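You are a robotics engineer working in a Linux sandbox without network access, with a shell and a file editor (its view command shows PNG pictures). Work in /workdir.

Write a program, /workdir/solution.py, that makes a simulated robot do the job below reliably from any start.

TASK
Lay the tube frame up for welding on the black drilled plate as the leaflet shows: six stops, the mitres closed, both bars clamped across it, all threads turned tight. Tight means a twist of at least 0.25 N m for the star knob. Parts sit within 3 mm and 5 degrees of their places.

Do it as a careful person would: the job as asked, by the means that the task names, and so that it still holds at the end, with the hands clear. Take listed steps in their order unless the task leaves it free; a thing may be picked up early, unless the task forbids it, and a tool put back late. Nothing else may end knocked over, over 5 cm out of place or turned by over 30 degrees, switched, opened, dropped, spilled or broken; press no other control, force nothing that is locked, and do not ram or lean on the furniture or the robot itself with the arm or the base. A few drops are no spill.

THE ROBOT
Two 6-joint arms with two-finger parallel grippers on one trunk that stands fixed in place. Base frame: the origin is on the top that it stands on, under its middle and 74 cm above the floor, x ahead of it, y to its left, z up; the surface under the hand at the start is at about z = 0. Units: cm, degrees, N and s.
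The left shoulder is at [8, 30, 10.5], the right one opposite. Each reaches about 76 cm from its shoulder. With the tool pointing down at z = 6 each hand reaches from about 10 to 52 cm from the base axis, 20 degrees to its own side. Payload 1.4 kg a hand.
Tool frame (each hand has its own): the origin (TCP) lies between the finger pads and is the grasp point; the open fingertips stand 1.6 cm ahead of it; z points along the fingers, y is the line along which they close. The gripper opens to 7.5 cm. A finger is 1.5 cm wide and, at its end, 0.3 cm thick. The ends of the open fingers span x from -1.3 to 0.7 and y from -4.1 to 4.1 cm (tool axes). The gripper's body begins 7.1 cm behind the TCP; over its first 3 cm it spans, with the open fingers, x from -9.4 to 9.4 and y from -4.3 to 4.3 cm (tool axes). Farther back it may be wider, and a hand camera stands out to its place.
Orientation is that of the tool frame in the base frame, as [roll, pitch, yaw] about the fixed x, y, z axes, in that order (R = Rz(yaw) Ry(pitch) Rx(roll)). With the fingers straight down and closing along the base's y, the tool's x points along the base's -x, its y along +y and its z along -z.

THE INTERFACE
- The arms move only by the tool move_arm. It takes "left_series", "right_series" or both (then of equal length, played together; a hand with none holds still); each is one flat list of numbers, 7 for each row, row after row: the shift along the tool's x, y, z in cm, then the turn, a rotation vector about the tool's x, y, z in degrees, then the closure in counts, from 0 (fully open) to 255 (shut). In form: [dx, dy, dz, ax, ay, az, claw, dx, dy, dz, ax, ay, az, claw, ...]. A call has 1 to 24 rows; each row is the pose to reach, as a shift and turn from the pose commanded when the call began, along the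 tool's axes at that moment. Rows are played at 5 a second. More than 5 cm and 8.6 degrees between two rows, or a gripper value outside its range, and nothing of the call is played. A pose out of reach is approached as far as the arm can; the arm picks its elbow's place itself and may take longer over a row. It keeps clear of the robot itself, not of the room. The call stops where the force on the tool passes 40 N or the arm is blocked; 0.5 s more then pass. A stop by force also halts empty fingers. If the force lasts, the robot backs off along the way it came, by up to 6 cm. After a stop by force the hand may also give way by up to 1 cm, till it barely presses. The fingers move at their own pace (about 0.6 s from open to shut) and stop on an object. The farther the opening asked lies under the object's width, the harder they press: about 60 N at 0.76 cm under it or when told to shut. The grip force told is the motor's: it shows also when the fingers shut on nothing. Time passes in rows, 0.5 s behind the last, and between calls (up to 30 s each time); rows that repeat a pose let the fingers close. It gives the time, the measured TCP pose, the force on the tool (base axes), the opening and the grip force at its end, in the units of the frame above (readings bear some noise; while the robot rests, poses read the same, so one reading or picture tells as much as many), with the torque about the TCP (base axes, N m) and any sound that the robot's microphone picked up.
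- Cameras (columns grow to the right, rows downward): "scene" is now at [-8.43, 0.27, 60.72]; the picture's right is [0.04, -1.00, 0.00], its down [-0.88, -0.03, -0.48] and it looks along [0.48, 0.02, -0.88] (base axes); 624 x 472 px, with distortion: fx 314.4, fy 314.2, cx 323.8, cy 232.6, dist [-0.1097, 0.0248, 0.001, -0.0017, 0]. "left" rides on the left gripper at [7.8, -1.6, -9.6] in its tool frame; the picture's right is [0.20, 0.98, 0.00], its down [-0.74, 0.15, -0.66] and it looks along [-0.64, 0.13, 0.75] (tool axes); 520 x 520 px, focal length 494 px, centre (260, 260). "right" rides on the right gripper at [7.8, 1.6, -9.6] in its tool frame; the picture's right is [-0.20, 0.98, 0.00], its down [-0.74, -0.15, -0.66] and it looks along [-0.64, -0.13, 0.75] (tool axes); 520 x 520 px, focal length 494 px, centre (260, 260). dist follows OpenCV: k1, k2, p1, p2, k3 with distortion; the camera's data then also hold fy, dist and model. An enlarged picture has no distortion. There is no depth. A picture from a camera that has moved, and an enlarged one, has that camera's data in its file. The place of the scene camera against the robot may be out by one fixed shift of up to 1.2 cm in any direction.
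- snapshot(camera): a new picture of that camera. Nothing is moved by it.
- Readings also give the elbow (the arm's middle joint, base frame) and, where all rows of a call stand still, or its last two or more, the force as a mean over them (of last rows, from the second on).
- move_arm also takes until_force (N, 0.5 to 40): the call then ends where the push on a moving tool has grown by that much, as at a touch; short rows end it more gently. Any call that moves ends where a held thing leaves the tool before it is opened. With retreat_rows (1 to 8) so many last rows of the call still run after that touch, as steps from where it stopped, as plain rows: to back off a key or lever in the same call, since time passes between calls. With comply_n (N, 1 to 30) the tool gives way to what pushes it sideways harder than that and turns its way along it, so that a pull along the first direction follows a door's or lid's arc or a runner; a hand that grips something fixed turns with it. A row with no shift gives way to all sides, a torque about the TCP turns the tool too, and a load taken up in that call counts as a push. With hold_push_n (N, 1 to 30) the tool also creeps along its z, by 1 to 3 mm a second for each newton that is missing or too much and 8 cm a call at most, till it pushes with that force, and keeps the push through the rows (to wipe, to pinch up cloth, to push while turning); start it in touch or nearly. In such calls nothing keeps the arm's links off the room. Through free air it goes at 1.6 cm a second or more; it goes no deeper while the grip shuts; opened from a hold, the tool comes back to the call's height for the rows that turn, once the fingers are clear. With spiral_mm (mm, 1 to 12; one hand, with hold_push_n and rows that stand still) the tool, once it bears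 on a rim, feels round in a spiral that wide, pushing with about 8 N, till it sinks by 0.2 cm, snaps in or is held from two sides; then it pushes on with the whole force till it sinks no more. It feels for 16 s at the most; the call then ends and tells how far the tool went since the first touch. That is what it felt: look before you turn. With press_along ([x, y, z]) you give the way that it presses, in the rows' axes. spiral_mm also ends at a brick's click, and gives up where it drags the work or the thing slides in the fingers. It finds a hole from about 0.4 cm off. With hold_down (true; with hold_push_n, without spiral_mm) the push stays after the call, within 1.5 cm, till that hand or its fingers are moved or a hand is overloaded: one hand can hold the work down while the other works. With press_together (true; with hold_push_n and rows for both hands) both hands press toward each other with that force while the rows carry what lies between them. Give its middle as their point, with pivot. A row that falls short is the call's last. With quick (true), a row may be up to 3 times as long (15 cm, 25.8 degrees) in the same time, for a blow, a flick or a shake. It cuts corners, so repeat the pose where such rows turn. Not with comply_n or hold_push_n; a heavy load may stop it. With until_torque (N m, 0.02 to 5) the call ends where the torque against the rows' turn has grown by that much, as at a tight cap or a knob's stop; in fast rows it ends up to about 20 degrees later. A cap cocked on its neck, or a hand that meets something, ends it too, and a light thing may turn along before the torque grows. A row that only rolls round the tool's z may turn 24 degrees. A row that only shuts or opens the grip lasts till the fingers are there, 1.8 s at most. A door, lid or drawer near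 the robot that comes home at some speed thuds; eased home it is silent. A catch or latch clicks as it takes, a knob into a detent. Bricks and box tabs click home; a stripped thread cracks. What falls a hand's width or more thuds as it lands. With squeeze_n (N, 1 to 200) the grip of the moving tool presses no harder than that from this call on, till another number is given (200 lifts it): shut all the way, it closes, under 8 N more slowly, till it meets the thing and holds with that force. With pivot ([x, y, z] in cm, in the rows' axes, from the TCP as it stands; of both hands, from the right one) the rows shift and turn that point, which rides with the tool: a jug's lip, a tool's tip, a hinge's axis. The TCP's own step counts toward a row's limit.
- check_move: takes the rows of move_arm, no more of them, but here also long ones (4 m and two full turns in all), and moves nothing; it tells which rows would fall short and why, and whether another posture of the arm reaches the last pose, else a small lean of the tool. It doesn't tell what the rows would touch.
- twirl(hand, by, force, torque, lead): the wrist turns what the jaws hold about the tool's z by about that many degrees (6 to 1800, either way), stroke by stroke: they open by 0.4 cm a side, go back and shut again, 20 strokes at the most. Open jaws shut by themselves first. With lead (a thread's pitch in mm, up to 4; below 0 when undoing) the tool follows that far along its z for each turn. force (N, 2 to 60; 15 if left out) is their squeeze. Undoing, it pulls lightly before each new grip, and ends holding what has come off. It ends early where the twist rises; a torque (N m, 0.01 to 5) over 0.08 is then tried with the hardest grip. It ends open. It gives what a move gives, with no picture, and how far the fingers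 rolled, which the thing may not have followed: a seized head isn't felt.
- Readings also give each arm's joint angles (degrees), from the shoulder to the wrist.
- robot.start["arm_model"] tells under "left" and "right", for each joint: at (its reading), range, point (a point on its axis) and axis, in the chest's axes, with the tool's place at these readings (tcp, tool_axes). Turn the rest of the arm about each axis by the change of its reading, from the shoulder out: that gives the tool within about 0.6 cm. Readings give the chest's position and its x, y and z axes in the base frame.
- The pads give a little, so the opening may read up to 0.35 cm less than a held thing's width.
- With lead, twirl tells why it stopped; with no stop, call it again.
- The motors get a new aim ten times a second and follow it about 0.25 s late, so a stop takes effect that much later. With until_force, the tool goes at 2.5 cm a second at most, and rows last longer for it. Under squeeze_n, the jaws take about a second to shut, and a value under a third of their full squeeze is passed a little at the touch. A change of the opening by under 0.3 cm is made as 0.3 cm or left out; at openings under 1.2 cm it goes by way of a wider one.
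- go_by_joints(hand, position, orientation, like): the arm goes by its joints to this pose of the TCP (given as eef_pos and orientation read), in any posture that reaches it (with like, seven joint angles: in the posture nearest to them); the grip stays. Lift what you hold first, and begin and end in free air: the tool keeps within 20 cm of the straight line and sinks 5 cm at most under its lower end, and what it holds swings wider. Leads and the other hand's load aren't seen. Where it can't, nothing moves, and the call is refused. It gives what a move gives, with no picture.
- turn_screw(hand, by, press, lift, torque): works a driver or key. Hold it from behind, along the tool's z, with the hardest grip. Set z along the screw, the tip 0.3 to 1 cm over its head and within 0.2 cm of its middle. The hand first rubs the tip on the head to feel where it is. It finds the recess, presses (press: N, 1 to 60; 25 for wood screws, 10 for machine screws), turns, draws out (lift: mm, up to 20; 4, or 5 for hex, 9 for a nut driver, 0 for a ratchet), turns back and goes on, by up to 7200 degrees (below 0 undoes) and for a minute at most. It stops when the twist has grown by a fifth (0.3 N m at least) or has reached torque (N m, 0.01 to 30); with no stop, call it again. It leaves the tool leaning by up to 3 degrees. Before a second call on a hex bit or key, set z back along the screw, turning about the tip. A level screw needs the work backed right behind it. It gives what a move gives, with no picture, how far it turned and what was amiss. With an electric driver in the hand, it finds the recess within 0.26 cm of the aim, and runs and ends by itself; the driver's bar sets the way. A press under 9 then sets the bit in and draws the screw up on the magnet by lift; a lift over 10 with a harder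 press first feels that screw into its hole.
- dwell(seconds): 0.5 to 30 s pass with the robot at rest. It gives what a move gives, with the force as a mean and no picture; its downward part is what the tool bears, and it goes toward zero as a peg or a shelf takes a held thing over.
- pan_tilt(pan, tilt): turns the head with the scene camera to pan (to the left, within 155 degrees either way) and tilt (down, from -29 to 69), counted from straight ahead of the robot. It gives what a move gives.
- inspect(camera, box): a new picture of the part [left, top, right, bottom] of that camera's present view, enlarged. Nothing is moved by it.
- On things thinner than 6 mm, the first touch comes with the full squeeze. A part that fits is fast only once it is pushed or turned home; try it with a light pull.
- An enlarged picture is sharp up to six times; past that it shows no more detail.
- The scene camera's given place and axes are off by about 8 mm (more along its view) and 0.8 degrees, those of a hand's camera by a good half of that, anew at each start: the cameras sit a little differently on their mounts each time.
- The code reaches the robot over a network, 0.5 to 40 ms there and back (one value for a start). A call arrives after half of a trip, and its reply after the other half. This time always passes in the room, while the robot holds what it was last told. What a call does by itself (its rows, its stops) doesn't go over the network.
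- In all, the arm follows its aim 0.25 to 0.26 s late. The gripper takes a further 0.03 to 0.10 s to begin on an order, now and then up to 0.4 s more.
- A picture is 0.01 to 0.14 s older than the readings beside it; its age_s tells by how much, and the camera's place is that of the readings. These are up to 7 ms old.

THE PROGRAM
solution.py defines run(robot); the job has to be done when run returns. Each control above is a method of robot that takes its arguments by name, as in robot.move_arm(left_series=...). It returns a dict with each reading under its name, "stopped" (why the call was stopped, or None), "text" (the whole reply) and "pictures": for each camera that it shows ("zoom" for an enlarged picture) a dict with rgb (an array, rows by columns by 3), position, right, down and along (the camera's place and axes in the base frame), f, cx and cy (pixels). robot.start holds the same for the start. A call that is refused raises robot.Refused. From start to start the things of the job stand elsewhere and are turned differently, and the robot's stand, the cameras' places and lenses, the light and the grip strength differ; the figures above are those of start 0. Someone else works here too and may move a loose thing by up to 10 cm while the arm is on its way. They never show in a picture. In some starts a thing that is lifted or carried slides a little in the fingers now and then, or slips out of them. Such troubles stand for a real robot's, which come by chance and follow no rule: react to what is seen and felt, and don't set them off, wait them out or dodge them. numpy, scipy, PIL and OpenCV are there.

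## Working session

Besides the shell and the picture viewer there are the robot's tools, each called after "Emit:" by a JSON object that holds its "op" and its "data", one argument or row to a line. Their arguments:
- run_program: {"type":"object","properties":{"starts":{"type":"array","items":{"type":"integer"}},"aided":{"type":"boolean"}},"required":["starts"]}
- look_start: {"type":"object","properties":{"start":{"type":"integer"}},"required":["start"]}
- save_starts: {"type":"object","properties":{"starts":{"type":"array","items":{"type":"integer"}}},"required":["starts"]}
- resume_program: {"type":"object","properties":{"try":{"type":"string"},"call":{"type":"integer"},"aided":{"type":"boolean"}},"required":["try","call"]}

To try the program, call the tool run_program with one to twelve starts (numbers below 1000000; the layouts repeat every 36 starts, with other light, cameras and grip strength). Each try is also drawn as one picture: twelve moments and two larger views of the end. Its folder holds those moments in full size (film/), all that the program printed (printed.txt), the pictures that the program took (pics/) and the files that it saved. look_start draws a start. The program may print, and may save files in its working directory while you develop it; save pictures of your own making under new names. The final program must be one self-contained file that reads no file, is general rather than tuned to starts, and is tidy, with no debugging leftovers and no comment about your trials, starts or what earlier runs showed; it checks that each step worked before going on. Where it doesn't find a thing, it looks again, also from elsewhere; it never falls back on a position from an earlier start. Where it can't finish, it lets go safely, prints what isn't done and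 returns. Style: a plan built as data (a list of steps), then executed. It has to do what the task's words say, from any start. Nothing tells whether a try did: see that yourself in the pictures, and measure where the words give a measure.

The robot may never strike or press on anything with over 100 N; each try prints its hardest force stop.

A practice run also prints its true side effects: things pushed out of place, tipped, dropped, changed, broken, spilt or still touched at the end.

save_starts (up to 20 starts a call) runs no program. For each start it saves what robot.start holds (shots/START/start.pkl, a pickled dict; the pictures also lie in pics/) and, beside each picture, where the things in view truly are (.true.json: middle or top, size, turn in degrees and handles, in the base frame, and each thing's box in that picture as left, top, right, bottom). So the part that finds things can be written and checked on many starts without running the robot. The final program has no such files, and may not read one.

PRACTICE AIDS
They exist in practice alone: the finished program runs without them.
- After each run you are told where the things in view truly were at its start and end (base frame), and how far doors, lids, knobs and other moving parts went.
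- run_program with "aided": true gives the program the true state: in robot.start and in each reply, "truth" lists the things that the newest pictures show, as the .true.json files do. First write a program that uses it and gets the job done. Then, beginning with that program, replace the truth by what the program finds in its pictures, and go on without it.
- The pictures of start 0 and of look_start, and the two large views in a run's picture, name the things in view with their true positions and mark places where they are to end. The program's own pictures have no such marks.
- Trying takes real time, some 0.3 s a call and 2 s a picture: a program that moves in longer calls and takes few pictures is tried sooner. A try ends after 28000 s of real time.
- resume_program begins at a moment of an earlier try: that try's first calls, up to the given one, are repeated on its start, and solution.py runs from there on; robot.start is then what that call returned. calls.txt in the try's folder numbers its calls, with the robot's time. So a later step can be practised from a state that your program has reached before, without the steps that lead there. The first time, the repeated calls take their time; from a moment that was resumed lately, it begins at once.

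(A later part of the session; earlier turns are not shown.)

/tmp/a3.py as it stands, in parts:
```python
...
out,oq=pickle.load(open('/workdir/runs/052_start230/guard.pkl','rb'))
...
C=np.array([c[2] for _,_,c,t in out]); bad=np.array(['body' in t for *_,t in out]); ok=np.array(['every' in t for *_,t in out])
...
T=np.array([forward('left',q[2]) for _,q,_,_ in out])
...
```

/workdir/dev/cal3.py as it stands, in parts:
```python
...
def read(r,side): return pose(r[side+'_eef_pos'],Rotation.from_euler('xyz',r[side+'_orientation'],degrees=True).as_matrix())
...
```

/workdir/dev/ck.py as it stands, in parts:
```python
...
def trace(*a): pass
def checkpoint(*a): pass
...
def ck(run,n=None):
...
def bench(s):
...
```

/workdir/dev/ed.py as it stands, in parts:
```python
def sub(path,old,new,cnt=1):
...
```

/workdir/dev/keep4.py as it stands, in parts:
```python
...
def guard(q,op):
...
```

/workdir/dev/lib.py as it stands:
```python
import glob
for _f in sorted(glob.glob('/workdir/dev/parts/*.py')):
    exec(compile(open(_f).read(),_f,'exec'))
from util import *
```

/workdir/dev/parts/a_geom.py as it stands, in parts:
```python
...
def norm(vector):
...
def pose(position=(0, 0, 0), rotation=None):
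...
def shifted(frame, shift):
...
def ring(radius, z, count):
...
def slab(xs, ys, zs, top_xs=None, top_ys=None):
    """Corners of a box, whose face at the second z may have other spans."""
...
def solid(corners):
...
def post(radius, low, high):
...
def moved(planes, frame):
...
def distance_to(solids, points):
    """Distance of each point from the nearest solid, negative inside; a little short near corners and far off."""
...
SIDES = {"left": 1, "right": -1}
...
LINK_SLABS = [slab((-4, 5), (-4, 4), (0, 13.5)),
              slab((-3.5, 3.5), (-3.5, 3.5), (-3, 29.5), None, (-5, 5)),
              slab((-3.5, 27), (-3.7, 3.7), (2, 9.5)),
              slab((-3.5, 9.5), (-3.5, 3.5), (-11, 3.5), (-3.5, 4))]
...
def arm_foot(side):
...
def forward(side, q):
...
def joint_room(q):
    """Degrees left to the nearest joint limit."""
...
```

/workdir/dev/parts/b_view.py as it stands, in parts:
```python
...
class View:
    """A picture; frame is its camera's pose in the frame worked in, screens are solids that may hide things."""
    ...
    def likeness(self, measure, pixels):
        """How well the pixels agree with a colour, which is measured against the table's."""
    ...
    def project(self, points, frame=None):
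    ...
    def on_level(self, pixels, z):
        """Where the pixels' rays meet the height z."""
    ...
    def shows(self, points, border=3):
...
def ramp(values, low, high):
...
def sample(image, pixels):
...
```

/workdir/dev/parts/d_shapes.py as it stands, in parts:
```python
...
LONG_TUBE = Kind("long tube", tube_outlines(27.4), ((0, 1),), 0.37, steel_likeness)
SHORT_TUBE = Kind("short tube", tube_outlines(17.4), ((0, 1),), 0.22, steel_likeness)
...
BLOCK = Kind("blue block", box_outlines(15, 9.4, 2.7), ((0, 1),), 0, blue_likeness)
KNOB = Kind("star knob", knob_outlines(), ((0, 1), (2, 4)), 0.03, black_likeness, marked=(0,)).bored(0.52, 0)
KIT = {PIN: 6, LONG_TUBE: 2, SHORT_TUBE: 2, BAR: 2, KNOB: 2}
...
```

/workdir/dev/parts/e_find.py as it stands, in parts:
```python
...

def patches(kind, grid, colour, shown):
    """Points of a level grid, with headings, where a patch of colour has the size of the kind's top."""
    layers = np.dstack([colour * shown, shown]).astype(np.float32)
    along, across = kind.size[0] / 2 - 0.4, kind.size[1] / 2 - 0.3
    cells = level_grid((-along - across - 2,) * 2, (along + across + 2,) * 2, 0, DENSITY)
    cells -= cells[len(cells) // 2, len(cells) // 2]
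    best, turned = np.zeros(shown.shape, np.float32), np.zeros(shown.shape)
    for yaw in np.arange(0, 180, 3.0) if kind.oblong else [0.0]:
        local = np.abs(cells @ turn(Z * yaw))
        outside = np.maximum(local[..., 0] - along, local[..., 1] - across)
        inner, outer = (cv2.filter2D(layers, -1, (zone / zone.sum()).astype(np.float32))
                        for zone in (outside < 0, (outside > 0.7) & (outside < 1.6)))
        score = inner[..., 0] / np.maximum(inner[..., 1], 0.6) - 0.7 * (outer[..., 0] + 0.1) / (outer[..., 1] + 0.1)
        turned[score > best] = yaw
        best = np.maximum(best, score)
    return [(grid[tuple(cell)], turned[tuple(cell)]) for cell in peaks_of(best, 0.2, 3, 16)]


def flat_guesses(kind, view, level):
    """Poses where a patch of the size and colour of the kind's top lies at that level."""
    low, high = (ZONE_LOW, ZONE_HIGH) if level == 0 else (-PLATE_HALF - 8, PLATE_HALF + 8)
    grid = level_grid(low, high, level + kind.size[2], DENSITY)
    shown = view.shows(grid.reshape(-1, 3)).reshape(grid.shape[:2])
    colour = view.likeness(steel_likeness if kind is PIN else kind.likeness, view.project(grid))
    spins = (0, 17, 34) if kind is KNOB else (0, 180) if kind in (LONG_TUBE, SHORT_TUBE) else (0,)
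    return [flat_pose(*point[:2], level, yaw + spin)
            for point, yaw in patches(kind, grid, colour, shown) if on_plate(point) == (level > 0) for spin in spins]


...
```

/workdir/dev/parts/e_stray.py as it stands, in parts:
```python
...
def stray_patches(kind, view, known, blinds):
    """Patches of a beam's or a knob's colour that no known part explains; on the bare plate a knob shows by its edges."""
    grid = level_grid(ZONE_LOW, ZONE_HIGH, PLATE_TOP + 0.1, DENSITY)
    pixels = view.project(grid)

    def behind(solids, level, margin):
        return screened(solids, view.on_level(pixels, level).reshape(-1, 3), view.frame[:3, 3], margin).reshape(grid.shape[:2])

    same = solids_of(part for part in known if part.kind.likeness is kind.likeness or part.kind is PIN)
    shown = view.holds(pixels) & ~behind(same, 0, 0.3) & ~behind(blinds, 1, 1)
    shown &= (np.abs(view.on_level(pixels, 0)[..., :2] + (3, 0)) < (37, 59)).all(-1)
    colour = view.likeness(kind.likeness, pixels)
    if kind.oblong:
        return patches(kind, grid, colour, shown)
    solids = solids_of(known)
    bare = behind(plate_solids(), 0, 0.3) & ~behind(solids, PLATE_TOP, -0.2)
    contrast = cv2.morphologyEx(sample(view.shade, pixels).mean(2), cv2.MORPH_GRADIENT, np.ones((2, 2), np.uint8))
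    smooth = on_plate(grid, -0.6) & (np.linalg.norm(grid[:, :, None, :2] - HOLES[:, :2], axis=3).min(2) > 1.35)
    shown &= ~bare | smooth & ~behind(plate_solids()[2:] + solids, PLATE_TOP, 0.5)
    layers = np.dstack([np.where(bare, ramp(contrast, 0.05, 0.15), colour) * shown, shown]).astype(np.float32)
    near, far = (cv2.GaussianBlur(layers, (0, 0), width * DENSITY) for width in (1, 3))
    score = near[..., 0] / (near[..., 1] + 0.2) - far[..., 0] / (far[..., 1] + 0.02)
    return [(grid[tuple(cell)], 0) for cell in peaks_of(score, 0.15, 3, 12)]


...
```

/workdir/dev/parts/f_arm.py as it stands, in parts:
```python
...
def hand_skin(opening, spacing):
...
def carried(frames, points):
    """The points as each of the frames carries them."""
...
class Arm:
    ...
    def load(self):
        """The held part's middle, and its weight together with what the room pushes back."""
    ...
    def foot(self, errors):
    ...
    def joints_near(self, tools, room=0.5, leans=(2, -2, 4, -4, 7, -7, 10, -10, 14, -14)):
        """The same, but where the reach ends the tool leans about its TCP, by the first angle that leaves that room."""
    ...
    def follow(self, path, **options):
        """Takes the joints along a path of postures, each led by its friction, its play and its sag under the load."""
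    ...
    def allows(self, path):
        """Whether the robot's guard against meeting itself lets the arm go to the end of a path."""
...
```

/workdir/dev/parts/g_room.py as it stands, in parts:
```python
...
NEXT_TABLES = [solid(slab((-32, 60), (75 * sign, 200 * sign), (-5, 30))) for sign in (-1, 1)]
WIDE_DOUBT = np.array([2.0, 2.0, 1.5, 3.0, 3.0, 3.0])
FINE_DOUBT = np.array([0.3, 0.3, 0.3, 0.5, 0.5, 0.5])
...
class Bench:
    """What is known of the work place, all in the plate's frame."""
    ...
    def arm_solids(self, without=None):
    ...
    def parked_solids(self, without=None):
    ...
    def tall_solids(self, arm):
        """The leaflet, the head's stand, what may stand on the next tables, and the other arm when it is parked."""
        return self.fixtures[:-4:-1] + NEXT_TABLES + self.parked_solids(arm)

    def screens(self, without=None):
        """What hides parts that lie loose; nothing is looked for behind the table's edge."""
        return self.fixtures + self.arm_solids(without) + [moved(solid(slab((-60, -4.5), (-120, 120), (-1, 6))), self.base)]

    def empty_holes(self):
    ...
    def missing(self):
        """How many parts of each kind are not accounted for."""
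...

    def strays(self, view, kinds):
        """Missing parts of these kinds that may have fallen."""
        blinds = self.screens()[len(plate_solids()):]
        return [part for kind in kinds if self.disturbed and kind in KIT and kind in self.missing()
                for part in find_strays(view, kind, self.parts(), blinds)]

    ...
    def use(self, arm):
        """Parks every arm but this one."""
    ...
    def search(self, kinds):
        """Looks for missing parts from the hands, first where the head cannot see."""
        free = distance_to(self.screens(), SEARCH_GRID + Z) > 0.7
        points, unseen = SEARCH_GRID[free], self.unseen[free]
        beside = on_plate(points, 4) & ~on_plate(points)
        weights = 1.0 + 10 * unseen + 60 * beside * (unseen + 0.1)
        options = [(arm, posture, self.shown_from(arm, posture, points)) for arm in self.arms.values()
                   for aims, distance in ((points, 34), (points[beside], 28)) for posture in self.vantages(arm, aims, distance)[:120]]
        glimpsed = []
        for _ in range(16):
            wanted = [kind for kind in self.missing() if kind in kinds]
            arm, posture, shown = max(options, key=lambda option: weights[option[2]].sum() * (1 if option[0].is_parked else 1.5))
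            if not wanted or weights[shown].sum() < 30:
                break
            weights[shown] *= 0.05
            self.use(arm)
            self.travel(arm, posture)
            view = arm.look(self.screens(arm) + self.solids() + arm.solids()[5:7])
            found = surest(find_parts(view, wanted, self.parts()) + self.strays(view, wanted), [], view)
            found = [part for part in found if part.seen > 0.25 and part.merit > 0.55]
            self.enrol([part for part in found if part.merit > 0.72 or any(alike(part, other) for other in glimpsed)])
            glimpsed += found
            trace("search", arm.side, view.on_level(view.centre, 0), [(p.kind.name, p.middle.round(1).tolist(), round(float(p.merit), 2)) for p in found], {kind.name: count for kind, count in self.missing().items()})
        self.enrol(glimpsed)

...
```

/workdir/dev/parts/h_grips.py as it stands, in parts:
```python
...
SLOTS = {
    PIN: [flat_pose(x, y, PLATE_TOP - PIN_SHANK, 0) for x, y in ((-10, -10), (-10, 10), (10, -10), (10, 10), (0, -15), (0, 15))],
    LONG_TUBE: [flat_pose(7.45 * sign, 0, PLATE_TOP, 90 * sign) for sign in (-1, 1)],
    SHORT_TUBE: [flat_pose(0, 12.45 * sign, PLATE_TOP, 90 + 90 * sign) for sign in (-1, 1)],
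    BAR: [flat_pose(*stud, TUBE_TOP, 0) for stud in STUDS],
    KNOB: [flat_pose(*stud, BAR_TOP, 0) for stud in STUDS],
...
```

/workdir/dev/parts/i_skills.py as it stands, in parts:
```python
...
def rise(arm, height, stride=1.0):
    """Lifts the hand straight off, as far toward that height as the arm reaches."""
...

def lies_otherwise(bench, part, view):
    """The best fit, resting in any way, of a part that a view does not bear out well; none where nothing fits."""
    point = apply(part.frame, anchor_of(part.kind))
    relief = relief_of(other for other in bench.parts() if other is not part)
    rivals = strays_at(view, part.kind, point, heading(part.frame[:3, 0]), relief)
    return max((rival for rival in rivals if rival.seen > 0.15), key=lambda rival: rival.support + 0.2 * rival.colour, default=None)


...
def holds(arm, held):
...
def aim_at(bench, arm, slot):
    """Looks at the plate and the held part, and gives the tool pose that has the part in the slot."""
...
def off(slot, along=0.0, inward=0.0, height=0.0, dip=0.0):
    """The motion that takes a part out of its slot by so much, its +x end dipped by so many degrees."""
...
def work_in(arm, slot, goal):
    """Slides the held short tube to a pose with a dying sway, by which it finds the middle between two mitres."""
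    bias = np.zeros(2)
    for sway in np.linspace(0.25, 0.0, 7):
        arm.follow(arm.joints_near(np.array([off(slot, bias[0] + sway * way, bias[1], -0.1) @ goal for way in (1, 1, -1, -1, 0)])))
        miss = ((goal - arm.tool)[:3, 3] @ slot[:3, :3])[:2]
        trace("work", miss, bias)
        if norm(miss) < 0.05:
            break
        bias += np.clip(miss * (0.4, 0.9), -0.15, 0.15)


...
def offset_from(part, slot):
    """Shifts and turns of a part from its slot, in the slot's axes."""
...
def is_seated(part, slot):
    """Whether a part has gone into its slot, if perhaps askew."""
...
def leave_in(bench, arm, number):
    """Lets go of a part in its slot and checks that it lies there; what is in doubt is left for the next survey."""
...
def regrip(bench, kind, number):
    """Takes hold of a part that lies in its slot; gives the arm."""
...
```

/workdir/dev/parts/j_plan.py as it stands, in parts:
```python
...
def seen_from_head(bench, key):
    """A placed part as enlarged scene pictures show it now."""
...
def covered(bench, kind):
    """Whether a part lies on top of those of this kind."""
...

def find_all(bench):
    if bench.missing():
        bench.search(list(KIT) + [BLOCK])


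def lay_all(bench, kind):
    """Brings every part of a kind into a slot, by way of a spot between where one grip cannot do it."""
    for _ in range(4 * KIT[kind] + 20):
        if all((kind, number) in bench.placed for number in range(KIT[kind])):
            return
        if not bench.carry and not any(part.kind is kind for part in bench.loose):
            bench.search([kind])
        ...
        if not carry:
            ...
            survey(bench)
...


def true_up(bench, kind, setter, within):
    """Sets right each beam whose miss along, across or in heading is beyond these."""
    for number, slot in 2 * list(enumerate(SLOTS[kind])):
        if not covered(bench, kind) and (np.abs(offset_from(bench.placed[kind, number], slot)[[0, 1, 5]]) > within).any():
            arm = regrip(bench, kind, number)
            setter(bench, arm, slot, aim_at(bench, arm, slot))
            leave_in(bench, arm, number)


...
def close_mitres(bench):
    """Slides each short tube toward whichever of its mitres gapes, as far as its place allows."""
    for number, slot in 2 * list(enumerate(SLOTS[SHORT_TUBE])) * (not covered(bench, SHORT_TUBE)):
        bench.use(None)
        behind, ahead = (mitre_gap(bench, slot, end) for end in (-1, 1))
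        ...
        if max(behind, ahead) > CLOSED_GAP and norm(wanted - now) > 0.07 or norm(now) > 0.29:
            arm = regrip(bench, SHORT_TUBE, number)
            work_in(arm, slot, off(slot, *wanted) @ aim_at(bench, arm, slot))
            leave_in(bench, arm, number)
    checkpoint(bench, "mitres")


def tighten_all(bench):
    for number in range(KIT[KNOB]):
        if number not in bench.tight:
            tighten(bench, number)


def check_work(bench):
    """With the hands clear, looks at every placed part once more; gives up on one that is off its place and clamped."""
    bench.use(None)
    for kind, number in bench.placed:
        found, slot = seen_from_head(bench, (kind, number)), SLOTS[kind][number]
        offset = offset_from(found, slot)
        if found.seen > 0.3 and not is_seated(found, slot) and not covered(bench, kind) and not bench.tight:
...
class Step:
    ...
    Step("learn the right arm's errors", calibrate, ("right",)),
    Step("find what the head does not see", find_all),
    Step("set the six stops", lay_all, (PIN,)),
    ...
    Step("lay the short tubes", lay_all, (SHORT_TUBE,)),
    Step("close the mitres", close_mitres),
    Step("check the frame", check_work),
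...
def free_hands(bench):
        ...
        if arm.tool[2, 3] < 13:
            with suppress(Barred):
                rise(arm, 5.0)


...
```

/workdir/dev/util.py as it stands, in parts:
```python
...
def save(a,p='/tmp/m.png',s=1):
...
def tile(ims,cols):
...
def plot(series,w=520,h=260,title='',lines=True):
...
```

```bash
cd /workdir/dev; cat >> /tmp/a3.py <<'E'
for k in np.flatnonzero(bad): print(C[k].round(1),T[k,:3,3].round(1),out[k][1][2].round(),re.search(r'short by [\d.]+',out[k][3])[0])
print('ok near other'); 
for k in np.flatnonzero(ok&(oth<3.5))[:25]: print(C[k].round(1),T[k,:3,3].round(1))
print(oq)
E
OMP_NUM_THREADS=1 python3 /tmp/a3.py | tail -42; sed -n 212,222p parts/a_geom.py
cd /workdir/runs; python3 - <<'E'
import glob,re,numpy as np
R=[]
for d in sorted(glob.glob('04[134]_start*')+glob.glob('050*')):
    try: L=open(d+'/trace.txt').read().split('\n')
    except: continue
    cur=[]
    for l in L+['']:
        if ' work ' in l and 'STEP' not in l: cur.append([float(x) for x in re.findall(r'-?\d+\.\d*',l.split('work')[1])])
        elif cur: R.append((d,cur[0][:2],cur[-1])); cur=[]
A=np.array([r[1]+r[2] for r in R]); print(len(A)); print(np.percentile(np.abs(A),[50,80,90,95,99],axis=0).round(2))
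for r in R:
    if abs(r[2][2])>0.4 or r[2][3]>0.55: print(r)
E
```

```text
mast [(0, 0, 18), (1, 0, 31), (2, 0, 34), (3, 0, 31), (4, 0, 33), (5, 0, 97), (6, 0, 17), (7, 0, 9), (8, 0, 0), (9, 0, 0)]
other [(0, 0, 0), (1, 0, 0), (2, 0, 0), (3, 0, 1), (4, 0, 1), (5, 0, 0), (6, 0, 1), (7, 0, 1), (8, 0, 2), (9, 0, 2)]
[ 3.1  3.5 38.  38.  35.6 36.5 29.2  1.   2.7 17.1 36.  22.8] [ 11.2 -15.5   3.5] [-93.  40.  74.  63.  12. -95.] short by 2.0
[ 5.   5.1 38.5 38.5 38.5 38.2 29.6  1.5  2.2 15.4 37.6 22. ] [  2.5 -18.    5.5] [-85.  43.  64.  69. -12. 100.] short by 2.6
[ 5.   4.  37.1 37.1 35.4 35.5 28.2  0.3  0.8 16.1 35.  16.5] [  8.  -14.6   3. ] [-91.  49.  57.  72.  -0. -45.] short by 1.2
[ 5.   5.1 40.6 40.6 38.7 37.4 31.7  1.2  2.  21.  36.8 18.3] [ 11.9 -19.2   5. ] [-83.  53.  44.  71.   6.  29.] short by 2.8
[ 5.   5.2 39.4 39.4 38.3 37.3 30.9  0.9  2.1 20.1 36.8 24.1] [ 12.2 -20.    4.9] [-85.  43.  64.  54.  18.  43.] short by 2.0
[ 6.4  5.1 42.1 42.1 40.5 40.2 33.2  1.   1.7 20.4 39.7 21. ] [ 10.2 -19.4   2.8] [-80.  61.  35.  83.   0.  71.] short by 2.8
[ 8.5  5.1 44.6 44.6 43.2 42.4 35.8  1.2  2.3 23.4 41.1 25.5] [ 12.6 -22.    6.4] [-77.  36.  76.  36. -28. -39.] short by 1.2
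[ 5.   5.  40.9 40.9 39.1 39.1 32.   1.3  2.9 17.1 38.6 22.2] [  4.9 -16.3   2.7] [-86.  42.  70.  67.   0. 101.] short by 1.2
[ 4.8  5.  41.2 41.2 39.7 39.1 32.9  1.9  2.8 21.6 38.6 16.5] [ 10.  -16.    3.4] [-82.  56.  42.  80.   0.  33.] short by 2.5
[ 3.2  2.3 36.7 36.7 34.4 35.  27.8  2.3  2.6 15.1 34.5 22.1] [  9.4 -14.    4. ] [-96.  41.  71.  68.  12. -81.] short by 1.1
[ 4.3  5.1 41.4 41.4 40.  39.9 32.7  1.6  2.4 22.6 39.4 22.7] [ 13.  -19.1   3.9] [-83.  38.  75.  42.   9.  20.] short by 1.7
[ 4.8  3.2 36.5 36.5 34.5 33.6 27.6  2.6  2.9 14.9 33.1 20.9] [  5.6 -15.3   4.6] [-94.  41.  65.  72.  25.  92.] short by 3.7
[ 3.8  5.  39.6 39.6 38.3 39.4 31.1  0.6  1.2 19.2 38.8 25.2] [  8.6 -21.8   7.1] [-87.  28.  89.  21.  -1.  -1.] short by 0.6
ok near other
[ 8.2  5.5 41.4 41.4 40.1 37.  33.   2.9  3.9 19.8 36.5 20.2] [ 12.4 -18.    6.7]
[ 6.1  3.1 37.7 37.7 36.2 32.5 28.8  0.9  1.4 16.4 32.  14.7] [  5.  -14.1   8.8]
[ 8.2  5.2 43.6 43.6 41.6 38.1 34.7  0.5  2.9 21.5 37.6 18.6] [ 14.3 -16.5   7.7]
[ 1.6  3.1 40.1 40.1 38.4 38.  31.8  2.7  4.9 20.2 37.5 22.3] [ 10.7 -11.2   3.5]
[ 7.   5.1 41.  41.  40.3 35.8 32.1  3.4  4.2 20.6 35.3 19. ] [  8.5 -14.3   9.2]
[ 4.9  5.1 39.2 39.2 36.3 34.7 30.3  2.4  4.5 17.9 33.1 18.4] [  6.3 -16.3  10.7]
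[ 5.4  5.1 40.3 40.3 39.3 35.9 32.   1.1  3.  21.1 34.8 15.4] [ 13.3 -19.3   8.8]
[ 3.7  4.9 42.3 42.3 40.5 41.3 33.7  2.8  5.2 21.3 39.6 22.3] [  8.  -17.1   7.1]
[ 3.7  2.1 35.8 35.8 31.6 30.5 27.5  3.3  4.3 11.7 28.8 24.3] [  5.8 -16.2  12.9]
[ 6.8  5.3 43.4 43.4 42.1 40.1 34.8  2.1  2.6 25.  39.6 16.5] [ 14.4 -14.5   4.9]
[ 6.4  5.3 43.5 43.5 42.2 37.6 34.9  2.9  5.3 23.7 37.1 19.5] [ 16.4 -16.1   8.4]
[ 6.8  5.1 43.7 43.7 41.4 40.5 34.8  2.6  2.9 24.2 40.  12.6] [ 16.6 -15.6   3.9]
[ 5.   4.3 35.5 35.5 34.  30.5 26.6  3.5  4.1 13.5 28.8 16.5] [  7.  -13.6  11. ]
[ 6.   5.1 38.1 38.1 36.9 33.1 29.7  2.6  4.8 17.  31.4 19.6] [ 10.9 -16.9  10.9]
[ 8.   3.8 36.2 36.2 32.  29.5 27.8  1.4  1.7 12.3 27.2 15.6] [  4.2 -18.3  12.5]
[ 5.8  5.1 39.3 39.3 37.8 36.3 30.4  0.6  1.  17.7 35.8 24.9] [  2.5 -19.8   8.2]
[ 5.   5.1 37.4 37.4 35.6 32.  28.5  2.   2.5 15.7 31.5 16.8] [  9.5 -13.7   9. ]
[ 5.4  5.2 41.2 41.2 40.  38.5 32.8  2.8  3.3 22.7 38.  22.2] [ 15.5 -20.9   6. ]
[ 4.3  4.5 36.1 36.1 34.8 33.7 27.2  0.8  2.  15.2 33.2 25.9] [ 10.3 -19.    8.7]
[ 4.7  3.1 35.9 35.9 33.7 33.2 27.5  1.5  1.9 13.9 32.6 11.3] [  5.8 -12.    5.2]
[ 5.1  5.2 40.1 40.1 37.1 34.5 31.2  2.4  3.9 19.3 32.1 19.6] [  6.4 -15.6  12. ]
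[ 5.1  5.  37.6 37.6 36.4 34.8 29.2  1.8  2.5 17.  34.3 21.2] [ 13.6 -16.6   6.7]
[ 5.8  3.6 36.2 36.2 34.9 32.1 27.4  0.7  1.4 14.6 31.5 19.6] [  9.5 -18.1   7.5]
[ 5.   5.1 40.7 40.7 38.9 38.1 31.9  1.4  2.  21.4 37.6 25.3] [ 13.7 -19.6   4.2]
[ 9.6  5.4 44.4 44.4 42.8 42.6 35.5  1.5  2.4 26.2 41.3 21.5] [ 16.3 -20.4   3.2]
[-146.023   39.9     29.895   59.695    0.095    0.093]
JOINT_LOW = np.array([-148.0, -88.0, 20.0, -88.0, -88.0, -118.0])
JOINT_HIGH = np.array([148.0, 118.0, 175.0, 88.0, 88.0, 118.0])
LINK_MASSES = [(1, 1.47, (0, 0, 13)), (2, 0.98, (12, 0, 5)), (3, 0.47, (0, 0, -5)), (4, 0.4, (0, 0, 0)),
               (5, 0.8, (0.5, 0, -5))]
LINK_SLABS = [slab((-4, 5), (-4, 4), (0, 13.5)),
              slab((-3.5, 3.5), (-3.5, 3.5), (-3, 29.5), None, (-5, 5)),
              slab((-3.5, 27), (-3.7, 3.7), (2, 9.5)),
              slab((-3.5, 9.5), (-3.5, 3.5), (-11, 3.5), (-3.5, 4))]
GRAVITY = -9.81 * Z
FINGER_TIP = 1.6
FULL_OPENING = 7.5
158
[[0.1  0.08 0.05 0.03 0.14 0.15]
 [0.17 0.16 0.12 0.05 0.29 0.31]
 [0.21 0.19 0.14 0.08 0.38 0.38]
 [0.24 0.21 0.19 0.11 0.48 0.51]
 [0.4  0.24 0.29 0.18 0.8  0.75]]
('041_start28', [-0.16, 0.19], [-0.11, 0.08, -0.41, 0.4])
('041_start3', [-0.19, 0.18], [-0.25, 0.03, -0.73, 0.32])
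('041_start3', [-0.03, 0.25], [0.03, 0.06, 0.07, 0.62])
('043_start12', [0.24, 0.16], [0.27, 0.02, 0.61, 0.49])
('043_start20', [0.47, 0.15], [0.31, 0.08, 0.83, 0.73])
('044_start109', [-0.25, 0.17], [-0.23, 0.08, -0.53, 0.65])
('044_start109', [0.23, 0.05], [0.14, 0.01, 0.47, 0.18])
('044_start109', [-0.24, 0.13], [-0.2, 0.11, -0.56, 0.54])
('044_start112', [-0.24, 0.14], [-0.17, 0.03, -0.36, 0.77])
('044_start113', [-0.09, 0.24], [-0.04, 0.11, -0.05, 0.64])
('044_start114', [-0.3, 0.04], [-0.17, 0.05, -0.38, 0.7])
('044_start23', [0.33, 0.17], [0.19, 0.03, 0.77, 0.16])
('050_start233', [-0.2, 0.14], [-0.22, 0.0, -0.59, 0.28])
('050_start236', [-0.02, 0.28], [-0.14, 0.03, -0.42, 0.18])
('050_start249', [0.91, 0.08], [0.54, 0.16, 0.9, 0.8])
```

```bash
cd /workdir/dev; cat > /tmp/a4.py <<'E'
import sys; sys.path.insert(0,'/workdir/dev')
from ck import *
out,oq=pickle.load(open('/workdir/runs/052_start230/guard.pkl','rb'))
bad=np.array(['body' in t for *_,t in out]); ok=np.array(['every' in t for *_,t in out])
T=np.array([forward('left',q[2]) for _,q,_,_ in out]); P=carried(T,hand_skin(7.5,1.2))
print(arm_foot('right'))
for h in (4,6,8,9,10,11,12,14):
    d=distance_to([moved(post(4,0,h),pose(arm_foot('right')*(1,1,0)))],P).min(1)
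    print(h,'bad',np.sort(d[bad]).round(1),'ok',np.sort(d[ok])[:12].round(1))
E
OMP_NUM_THREADS=1 python3 /tmp/a4.py; grep -n "def post" -A4 parts/*.py; grep -n "def arm_foot" -A3 parts/*.py; grep -n "SETBACK" -B14 ../runs/050_start219/trace.txt | cut -c1-230 | tail -40
```

```text
[  6. -30.   0.]
4 bad [2.1 2.4 2.7 2.7 2.7 2.9 3.1 3.5 3.5 4.5 4.9 5.  5.1] ok [2.5 2.6 3.1 3.2 3.2 3.4 3.4 3.5 3.6 3.6 3.7 3.9]
6 bad [1.3 1.4 2.2 2.2 2.3 2.4 2.7 3.  3.5 4.2 4.4 4.9 5.1] ok [2.  2.1 2.2 2.3 2.5 2.6 2.6 2.7 2.9 2.9 3.  3.1]
8 bad [0.5 1.3 1.8 1.9 2.  2.2 2.2 2.5 3.5 3.7 4.4 4.9 5. ] ok [1.  1.8 1.8 1.8 1.9 2.4 2.5 2.6 2.6 2.6 2.6 2.7]
9 bad [0.5 1.3 1.4 1.6 1.7 1.9 2.2 2.5 3.5 3.6 4.4 4.9 5. ] ok [1.  1.4 1.5 1.6 1.8 2.  2.2 2.3 2.4 2.4 2.6 2.6]
10 bad [0.5 1.2 1.3 1.4 1.5 1.6 2.2 2.5 3.5 3.5 4.4 4.9 5. ] ok [0.9 1.  1.3 1.3 1.4 1.7 1.7 2.  2.1 2.3 2.3 2.4]
11 bad [0.5 1.2 1.3 1.3 1.4 1.6 2.2 2.5 3.2 3.5 4.4 4.9 5. ] ok [0.7 1.  1.  1.2 1.4 1.4 1.6 1.9 1.9 2.  2.2 2.2]
12 bad [0.5 1.2 1.2 1.3 1.3 1.6 2.2 2.5 3.  3.5 4.4 4.9 5. ] ok [0.4 0.9 1.  1.  1.2 1.4 1.4 1.6 1.7 1.8 1.8 1.9]
14 bad [0.5 0.6 1.2 1.3 1.3 1.6 2.  2.2 2.5 3.5 4.4 4.9 5. ] ok [0.3 0.5 0.6 0.8 0.9 1.  1.1 1.2 1.2 1.2 1.3 1.4]
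parts/a_geom.py:157:def post(radius, low, high):
parts/a_geom.py-158-    return solid([ring(radius * 1.035, z, 12) for z in (low, high)])
parts/a_geom.py-159-
parts/a_geom.py-160-
parts/a_geom.py-161-def moved(planes, frame):
--
parts/f_arm.py:82:    def posture(self):
parts/f_arm.py-83-        """The readings without the play that the joints have taken up."""
parts/f_arm.py-84-        return self.q - (PLAY + self.errors[24:]) * self.way
parts/f_arm.py-85-
parts/f_arm.py-86-    def foot(self, errors):
parts/a_geom.py:225:def arm_foot(side):
parts/a_geom.py-226-    return ARM_FOOT * (1, SIDES[side], 1)
parts/a_geom.py-227-
parts/a_geom.py-228-
328-[538] grip 2.55 59.20
329-[542] holes 5 [ 0.1  -0.02 -0.06 -0.02 -0.03  0.  ]
330-[543] ends clamp  m0.00 s1.00 c0.00 v0.00 #146 0.75
331-[543] load clamp  m0.00 s0.91 c0.00 v0.00 #147 [-0.14 -0.04 -0.22  0.22 -0.08  0.07]
332-[545] holes 5 [-0.01  0.02  0.01  0.04 -0.01  0.03]
333-[546] ends clamp  m0.00 s0.88 c0.00 v0.00 #148 0.67
334-[546] load clamp  m0.00 s0.99 c0.00 v0.00 #149 [ 0.09  0.02 -0.14  0.41  0.12 -0.27]
335-[546] aim [ 0.06 -0.    0.11] [ 0.04 -0.21  0.31 -0.04  0.01  0.13]
336-[547] enter [-0.06  0.06 -0.12] [-0.1, 0.3, -0.4]
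337-[548] down [-0.05  0.03 -0.03] [-0.3, -0.1, 2.3]
338-[553] measure clamp  m0.87 s1.00 c0.95 v0.49 #150 #151 [-0.14  0.08 -0.   -0.01  0.17  0.05]
339-[553] carry clamp bar right 0 11.75 [-17.75 -38.18  -0.01] [ 0. -5.  7.] [-53.   3. 126.  51.  -6.   3.] [ 25.  25.  81.  73.   0. -21.] 5.40
340-[556] refind clamp  m0.00 s0.00 c0.01 v0.66 #152 [ 0.04  0.03 -0.  ]
341-[556] otherwise clamp  m0.00 s0.00 c0.04 v0.25 #153 90.14 [ 5.75 -0.67  0.62]
342:[556] SETBACK a clamp bar is not where it was
--
372-[607] ends clamp  m0.00 s0.99 c0.00 v0.00 #175 0.75
373-[607] load clamp  m0.00 s0.89 c0.00 v0.00 #176 [ 0.05  0.03 -0.11  0.26 -1.41 -0.41]
374-[607] aim [-0.34 -0.28  0.47] [ 0.12  0.12  0.32 -0.8  -0.04 -0.03]
375-[609] holes 4 [-0.08  0.01  0.04 -0.18  0.07  0.09]
376-[610] ends clamp  m0.00 s1.00 c0.00 v0.00 #177 0.75
377-[610] load clamp  m0.00 s1.00 c0.00 v0.00 #178 [-0.05  0.01 -0.14  0.01 -2.95 -0.11]
378-[610] aim [-0.3  -0.08  0.06] [ 0.07  0.36 -0.31 -0.97 -0.14 -0.06]
379-[612] holes 4 [-0.14 -0.04  0.   -0.17  0.19  0.03]
380-[613] ends clamp  m0.00 s1.00 c0.00 v0.00 #179 0.75
381-[613] load clamp  m0.00 s0.98 c0.00 v0.00 #180 [-0.02 -0.01 -0.   -0.06 -0.02  0.05]
382-[613] aim [-0.29 -0.09 -0.17] [ 0.02  0.29 -0.6  -1.12 -0.15 -0.24]
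383-[614] enter [-0.21 -0.07  0.19] [-2.6, -1.1, -1.8]
384-[615] down [-0.13 -0.03  0.72] [6.4, 0.6, 4.0]
385-[616] TEXT move_arm ['stops so far: 1, the hardest at 40 N', 'stopped in row 3 (right hand): the force on the tool passed its limit at 40 N (the readings are from after the stop); the commanded pose is now the measured one']
386:[616] SETBACK the right arm was stopped: stopped in row 3 (right hand): the force on the tool passed its limit at 40 N (the readings are from after the stop); the commanded pose is now the measured one
```

```bash
cd /workdir/dev; cat > mit.py <<'E'
from ck import *
import re,os
def zooms(run):
    d=f'/workdir/runs/{run}'; calls=[int(l.split()[0]) for l in open(d+'/calls.txt') if 'inspect' in l]
    pics=sorted(glob.glob(d+'/pics/*_zoom.png'),key=lambda f:int(os.path.basename(f).split('_')[0]))
    assert len(calls)==len(pics),(len(calls),len(pics)); return dict(zip(calls,pics))
rows=[];ims=[];DATA={}
for d in sorted(glob.glob('/workdir/runs/04[134]_start*')+glob.glob('/workdir/runs/050*')):
    run=os.path.basename(d); T=open(d+'/trace.txt').read()
    m8,m9=re.findall(r'\[(\d+)\] STEP 8',T),re.findall(r'\[(\d+)\] STEP 9',T)
    if not m9: continue
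    a,e=int(m8[-1]),int(m9[-1])
    try: b=ck(run,e); Zs=zooms(run)
    except Exception as x: print(run,'skip',x); continue
    got={}
    for c in range(a,e+1):
        if c in Zs:
            v=View(load(Zs[c])); v.frame=b.head.fix@v.told
            for sx in (-1,1):
                for sy in (-1,1):
                    if norm(v.project(np.array([7.45*sx,12.45*sy,7.0]))-(v.width/2,v.height/2))<12: got[sx,sy]=v
    if len(got)<4: print(run,'few',len(got)); continue
    P={}
    for (sx,sy),v in got.items():
        n=np.array([-sx,sy,0])/2**.5; t=np.array([sx,sy,0])/2**.5
        u=np.arange(-0.9,0.9,0.02); w=np.arange(-1,1,0.02)
        pts=np.array([7.45*sx,12.45*sy,7.0])+w[:,None,None]*t+u[None,:,None]*n
        P[sx,sy]=np.median(sample(v.grey,v.project(pts)),0)
    tr=re.findall(r' TRUE (.*)',T); tr=[[float(x) for x in re.findall(r'-?[\d.]+',s)[:2]] for s in tr[-1].split('|')[:4]] if tr else None
    hd=[[float(x) for x in l.split('[')[-1].strip(']').split()[:2]] for l in T[T.rfind('STEP 9'):].split('STEP 10')[0].split('\n') if 'head long' in l]
    keys=[k for k in b.placed if k[0] is LONG_TUBE]; hd={k[1]:h for k,h in zip(keys,hd)}
    pre={k[1]:offset_from(b.placed[k],SLOTS[LONG_TUBE][k[1]])[:2] for k in keys}
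    DATA[run]=(P,tr,hd,pre)
pickle.dump(DATA,open('/tmp/mit.pkl','wb')); print(len(DATA))
E
OMP_NUM_THREADS=1 python3 mit.py; cat > /tmp/a5.py <<'E'
import sys; sys.path.insert(0,'/workdir/dev')
from ck import *
D=pickle.load(open('/tmp/mit.pkl','rb')); u=np.arange(-0.9,0.9,0.02); ims=[];E=[]
for run,(P,tr,hd,pre) in D.items():
    F={};G={}
    for k,p in P.items():
        steel=min(np.median(p[:15]),np.median(p[-15:])); dark=ramp(1-p/steel,0.1,0.5); g=dark.sum()*0.02
        w=np.maximum(1-p/steel-0.5*(1-p/steel).max(),0); c=(w*u).sum()/w.sum(); F[k]=c-g/2; G[k]=g
    out=run
    for n,sx in enumerate((-1,1)):
        # face position u=(sy*dy+inward)/sqrt2
        dy=(F[sx,1]-F[sx,-1])/2**.5; inward=(F[sx,1]+F[sx,-1])/2**.5; along=dy*sx
        out+=f' | {along:5.2f},{inward:5.2f} head {hd[n][0]:5.2f} pre {pre[n][0]:5.2f}'+(f' true {tr[n][0]:5.2f}' if tr else '')
        if tr: E.append((along-tr[n][0],hd[n][0]-tr[n][0],pre[n][0]-tr[n][0],tr[n][0]))
    print(out,np.array(list(G.values())).round(2))
    if len(ims)<12: ims.append(plot([(u,p/np.median(p)) for p in P.values()],380,180,run))
print(np.std(E,0),np.mean(E,0)); save(tile(ims,4))
E
OMP_NUM_THREADS=1 python3 /tmp/a5.py
```

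```text
041_start28 few 1
041_start3 few 2
043_start11 few 3
043_start19 few 3
043_start20 few 3
043_start22 few 1
043_start23 few 2
043_start24 few 2
044_start108 few 3
044_start109 few 2
044_start112 few 2
044_start113 few 1
044_start114 few 1
044_start115 few 2
044_start14 few 3
044_start23 few 2
050_start216 few 2
050_start225 few 3
050_start227 few 3
050_start230 few 3
050_start233 few 2
050_start234 few 1
050_start236 few 3
050_start238 few 2
050_start240 few 3
050_start246 few 3
050_start249 few 2
10
041_start16 | -0.09,-0.18 head -0.09 pre -0.09 true -0.10 |  0.17,-0.19 head  0.13 pre  0.13 true  0.10 [0.01 0.24 0.1  0.02]
041_start17 | -0.11,-0.21 head -0.16 pre -0.15 true -0.10 |  0.13,-0.21 head  0.08 pre  0.11 true  0.10 [0.07 0.11 0.07 0.05]
041_start31 |  0.01,-0.16 head -0.02 pre -0.02 true -0.00 |  0.07,-0.16 head -0.07 pre -0.07 true  0.00 [0.   0.12 0.18 0.  ]
043_start12 |  0.10,-0.21 head  0.13 pre  0.02 true  0.10 |  0.06,-0.26 head  0.00 pre  0.02 true  0.10 [0.07 0.07 0.09 0.08]
043_start13 |  0.04,-0.24 head  0.12 pre  0.10 true -0.00 |  0.16,-0.23 head  0.10 pre  0.10 true  0.20 [0.1  0.12 0.09 0.08]
043_start17 | -0.02,-0.23 head -0.07 pre -0.08 true -0.00 |  0.06,-0.18 head  0.03 pre  0.03 true  0.10 [0.09 0.11 0.1  0.05]
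044_start116 | -0.10,-0.20 head -0.08 pre -0.08 true -0.10 |  0.02,-0.13 head  0.01 pre  0.01 true  0.00 [0.   0.13 0.08 0.  ]
044_start117 | -0.14,-0.34 head -0.02 pre -0.02 true -0.00 | -0.00,-0.18 head -0.05 pre -0.05 true  0.00 [0.   0.01 0.05 0.  ]
044_start118 |  0.02,-0.21 head -0.07 pre -0.04 true -0.00 |  0.03,-0.16 head  0.03 pre  0.03 true  0.00 [0.05 0.03 0.05 0.  ]
050_start219 |  0.03,-0.23 head  0.04 pre  0.04 |  0.04,-0.16 head -0.07 pre -0.07 [0.05 0.08 0.03 0.02]
[0.047 0.056 0.053 0.079] [ 0.    -0.022 -0.024  0.022]
```

```bash
cd /workdir/dev; cat ed.py; python3 - <<'E'
from ed import *
sub('parts/e_find.py','''    shown = view.shows(grid.reshape(-1, 3)).reshape(grid.shape[:2])
    colour = view.likeness(steel''','''    shown = view.shows(grid.reshape(-1, 3)).reshape(grid.shape[:2]) & (on_table(grid) | (kind is not KNOB))
    colour = view.likeness(steel''')
sub('parts/e_find.py','''def patches(kind''','''def on_table(points):
    return (np.abs(points[..., :2] + (3, 0)) < (37, 59)).all(-1)


def patches(kind''')
sub('parts/e_stray.py','''    shown = view.holds(pixels) & ~behind(same, 0, 0.3) & ~behind(blinds, 1, 1)
    shown &= (np.abs(view.on_level(pixels, 0)[..., :2] + (3, 0)) < (37, 59)).all(-1)
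''','''    shown = view.holds(pixels) & on_table(view.on_level(pixels, 0)) & ~behind(same, 0, 0.3) & ~behind(blinds, 1, 1)
''')
sub('parts/g_room.py','''        """The leaflet, the head's stand, what may stand on the next tables, and the other arm when it is parked."""
        return self.fixtures[:-4:-1] + NEXT_TABLES + self.parked_solids(arm)
''','''        """The leaflet, the head's stand, what may stand on the next tables, and the parked arm with a guard round its foot."""
        parked = self.parked_solids(arm)
        return self.fixtures[:-4:-1] + NEXT_TABLES + parked + [parked[-len(LINK_SLABS)] - (0, 0, 0, FOOT_GUARD)]
''')
sub('parts/g_room.py','''WIDE_DOUBT = np''','''FOOT_GUARD = 3.8
WIDE_DOUBT = np''')
sub('parts/g_room.py','''        return self.fixtures + self.arm_solids(without) + [moved(solid(slab((-60, -4.5), (-120, 120), (-1, 6))), self.base)]
''','''        blinds = [solid(slab((-60, -4.5), (-120, 120), (-1, 6)))] + [moved(post(5.8, 0, 2), pose(arm_foot(side))) for side in SIDES]
        return self.fixtures + self.arm_solids(without) + [moved(planes, self.base) for planes in blinds]
''')
sub('parts/g_room.py','''    def strays(self''','''    def doubts(self, part):
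        """A black knob is easily mistaken, and so is any kind of which a part was not where it seemed to be."""
        return part.merit < 0.78 and (part.kind is KNOB or any(other.kind is part.kind for other in self.phantoms))

    def strays(self''')
sub('parts/g_room.py','''        """Looks for missing parts from the hands, first where the head cannot see."""
        free =''','''        """Looks for missing and doubtful parts from the hands, first where they may be and the head cannot see."""
        glimpsed = [part for part in self.loose if part.kind in kinds and self.doubts(part)]
        self.loose = [part for part in self.loose if part not in glimpsed]
        if not any(kind in kinds for kind in self.missing()):
            return
        free =''')
sub('parts/g_room.py','''60 * beside * (unseen + 0.1)
''','''60 * beside * (unseen + 0.1)
        weights += 200 * sum(np.linalg.norm((points - part.middle)[:, :2], axis=1) < 2 for part in glimpsed)
''')
sub('parts/g_room.py','''        glimpsed = []
        for _ in range(16):''','''        for _ in range(16):''')
sub('parts/j_plan.py','''def find_all(bench):
    if bench.missing():
        bench.search(list(KIT) + [BLOCK])


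''','')
sub('parts/j_plan.py','''Step("find what the head does not see", find_all),''','''Step("find what the head does not see", Bench.search, ([*KIT, BLOCK],)),''')
sub('parts/j_plan.py','''not any(part.kind is kind for part in bench.loose):''','''all(bench.doubts(part) for part in bench.loose if part.kind is kind):''')
sub('parts/j_plan.py','''    """Sets right each beam whose miss along, across or in heading is beyond these."""
    for number, slot in 2 * list(enumerate(SLOTS[kind])):
        if not covered(bench, kind) and (np.abs(offset_from(bench.placed[kind, number], slot)[[0, 1, 5]]) > within).any():
            arm = regrip(bench, kind, number)
            setter(bench, arm, slot, aim_at(bench, arm, slot))
            leave_in(bench, arm, number)
''','''    """Sets right each beam whose miss along, across or in heading is beyond these; says whether there was one."""
    touched = False
    for number, slot in 2 * list(enumerate(SLOTS[kind])):
        if not covered(bench, kind) and (np.abs(offset_from(bench.placed[kind, number], slot)[[0, 1, 5]]) > within).any():
            arm, touched = regrip(bench, kind, number), True
            setter(bench, arm, slot, aim_at(bench, arm, slot))
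            leave_in(bench, arm, number)
    return touched
''')
sub('parts/j_plan.py','''as far as its place allows."""
    for number, slot in 2 * list(enumerate(SLOTS[SHORT_TUBE])) * (not covered(bench, SHORT_TUBE)):
''','''as far as its place allows; says whether any did."""
    touched = False
    for number, slot in enumerate(SLOTS[SHORT_TUBE]):
''')
sub('parts/j_plan.py','''            arm = regrip(bench, SHORT_TUBE, number)
''','''            arm, touched = regrip(bench, SHORT_TUBE, number), True
''')
sub('parts/j_plan.py','''    checkpoint(bench, "mitres")
''','''    checkpoint(bench, "mitres")
    return touched


def close_frame(bench):
    """Closes the mitres, by turns with setting right a long tube that the short ones have pushed along."""
    for attempt in range(0 if covered(bench, SHORT_TUBE) else 4):
        bench.use(None)
        for number, slot in enumerate(SLOTS[LONG_TUBE]):
            found = seen_from_head(bench, (LONG_TUBE, number))
            if is_seated(found, slot):
                bench.placed[LONG_TUBE, number] = found
        if not true_up(bench, LONG_TUBE, true_long_tube, (0.21, 0.28, 1.5)) and attempt > 1 or not close_mitres(bench):
            return
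''')
sub('parts/j_plan.py','''Step("close the mitres", close_mitres),''','''Step("close the mitres", close_frame),''')
sub('parts/i_skills.py','''    """Slides the held short tube to a pose with a dying sway, by which it finds the middle between two mitres."""
    bias = np.zeros(2)
''','''    """Slides the held short tube to a pose with a dying sway, by which it finds the middle between two mitres.

    It lies between them already, so a pose far along from there is not believed.
    """
    along = (goal - arm.tool)[:3, 3] @ slot[:3, 0]
    goal, bias = off(slot, -along * (abs(along) > 0.5)) @ goal, np.zeros(2)
''')
sub('parts/i_skills.py','''        bias += np.clip(miss * (0.4, 0.9), -0.15, 0.15)
''','''        bias = np.clip(bias + np.clip(miss * (0.4, 0.9), -0.15, 0.15), -0.45, (0.45, 0.65))
''')
sub('parts/i_skills.py','''def lies_otherwise(''','''def get_clear(arm, height):
    """Lifts the hand off; where the robot's guard against meeting itself bars that, it goes up at a slant."""
    with suppress(Barred):
        return rise(arm, height)
    for slant in sorted(ring(1, 0, 8), key=lambda slant: -slant @ arm.base[:3, 0]):
        path = arm.joints_near(np.array([shifted(arm.tool, out * slant + up * Z) for out, up in ((2, 0.5), (3.5, height))]))
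        if joint_room(path).min() > 0 and arm.allows(path):
            return arm.follow(path)


def lies_otherwise(''')
sub('parts/j_plan.py','''            with suppress(Barred):
                rise(arm, 5.0)
''','''            get_clear(arm, 5.0)
''')
E
grep -n "def solids" -A5 parts/f_arm.py; grep -n "def hand_slabs" -A14 parts/a_geom.py; cat fb.py | head -40; cat lib.py | head
```

```text
def sub(path,old,new,cnt=1):
    path='/workdir/dev/'+path; s=open(path).read(); assert s.count(old)>=1,(path,old[:60]); open(path,'w').write(s.replace(old,new) if cnt==0 else s.replace(old,new,cnt))
def cut(path,a,b,new):
    path='/workdir/dev/'+path; s=open(path).read(); i=s.index(a); j=s.index(b,i) if b else len(s); open(path,'w').write(s[:i]+new+s[j:])
136:    def solids(self, q=None):
137-        frames = self.true_links(self.q if q is None else q)
138-        pieces = [(frames[-1], corners) for corners in hand_slabs(self.opening)] + list(zip(frames, LINK_SLABS))
139-        return [moved(solid(corners), frame) for frame, corners in pieces]
140-
141-    def look(self, screens):
284:def hand_slabs(opening):
285-    """The two fingers, the rails, the motor and the camera, in the tool frame."""
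286-    inner = opening / 2
287-    rails = max(4.3, inner + 2.4)
288-    return [slab((-0.5, 0.7), (s * inner, s * (inner + 0.35)), (FINGER_TIP, -4.3),
289-                 (-9.4, 0.7), (s * inner, s * (inner + 2.0))) for s in (-1, 1)] + [
290-        slab((-9.4, 0.7), (-rails, rails), (-8.5, -4.3)),
291-        slab((-7.4, -1.4), (-3, 3), (-20, -8.5)),
292-        slab((-1.4, 9.6), (-3, 3), (-12.6, -9.2))]
import sys,re,ast; sys.path.insert(0,'/workdir/dev')
from ck import *
from pano import pano
import io,contextlib,time
NAME={'stop p':PIN,'long m':LONG_TUBE,'short ':SHORT_TUBE,'orange':BAR,'star k':KNOB}
def run_of(s): return [r for r in (x.split('/')[-1] for x in sorted(glob.glob(f'/workdir/runs/*_start{s}'))) if 28<=int(r[:3])<=31][-1]
def first_ck(r):
    ns=sorted(int(f.split('_')[-1][:-4]) for f in glob.glob(f'/workdir/runs/{r}/ck_*.pkl')); return ck(r,ns[0])
def truth(r):
    T=[ast.literal_eval(l.split('truth ',1)[1]) for l in open(f'/workdir/runs/{r}/trace.txt') if '] truth ' in l][:2]; out=[]
    for t in T[0]+T[1]:
        if t[0] in NAME and t[1:4] not in [o[1:4] for o in out]: out.append(t)
    for cam in ('scene','left','right'):
        f=f"/workdir/shots/{r.split('start')[1]}/pics/000_{cam}.true.json"
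        for x in json.load(open(f))['things'] if glob.glob(f) else []:
            t=(x['name'][:6],*x['centre'],x['yaw'],x.get('tilt'))
            if t[0] in NAME and t[1:4] not in [o[1:4] for o in out]: out.append(t)
    return out
def view_of(r,b):
    v=View.__new__(View); v.__dict__.update(pickle.load(open(f'/workdir/dev/b/v{r.split("start")[1]}.pkl','rb')))
    for k in ('table','colour','grey','shade'): v.__dict__.pop(k,None)
    return v
def report(s,b,T):
    left=list(b.loose); out=f'{s}: n={len(T)} '; errs=[]
    for t in T:
        c=[p for p in left if p.kind is NAME[t[0]] and norm(apply(inverse(b.base),p.middle)-t[1:4])<2]
        if not c: out+=f' MISS{t}'; continue
        p=c[0]; left.remove(p); errs.append(norm(apply(inverse(b.base),p.middle)-t[1:4]))
        if t[5] or p.tilt>3 or p.merit<0.6: out+=f' [{t[0]} {t[1:3]} tilt {t[5]}/{p.tilt:.0f} m{p.merit:.2f}]'
    for p in left:
        if p.kind is not BLOCK: out+=f' EXTRA({p.kind.name},{apply(inverse(b.base),p.middle).round(1)},{p.merit:.2f})'
    if not any(p.kind is BLOCK for p in b.loose): out+=' NOBLOCK'
    print(out,f'err {max(errs):.2f}',flush=True)
if __name__=='__main__':
    redo=sys.argv[1]=='redo'
    for s in (map(int,sys.argv[2:]) if sys.argv[2:] else range(36)):
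        r=run_of(s); b=first_ck(r); b.dice=np.random.default_rng(0)
        b.loose=[]; b.placed={}; b.phantoms=[]; b.failures=[]; b.carry=None; b.tight=set(); b.disturbed=False
        for a in b.arms.values(): a.q=a.parked.copy()
        t0=time.time(); v=view_of(r,b); b.take_stock(v); print(f'{time.time()-t0:.0f}s',end=' ')
import glob
for _f in sorted(glob.glob('/workdir/dev/parts/*.py')):
    exec(compile(open(_f).read(),_f,'exec'))
from util import *
```

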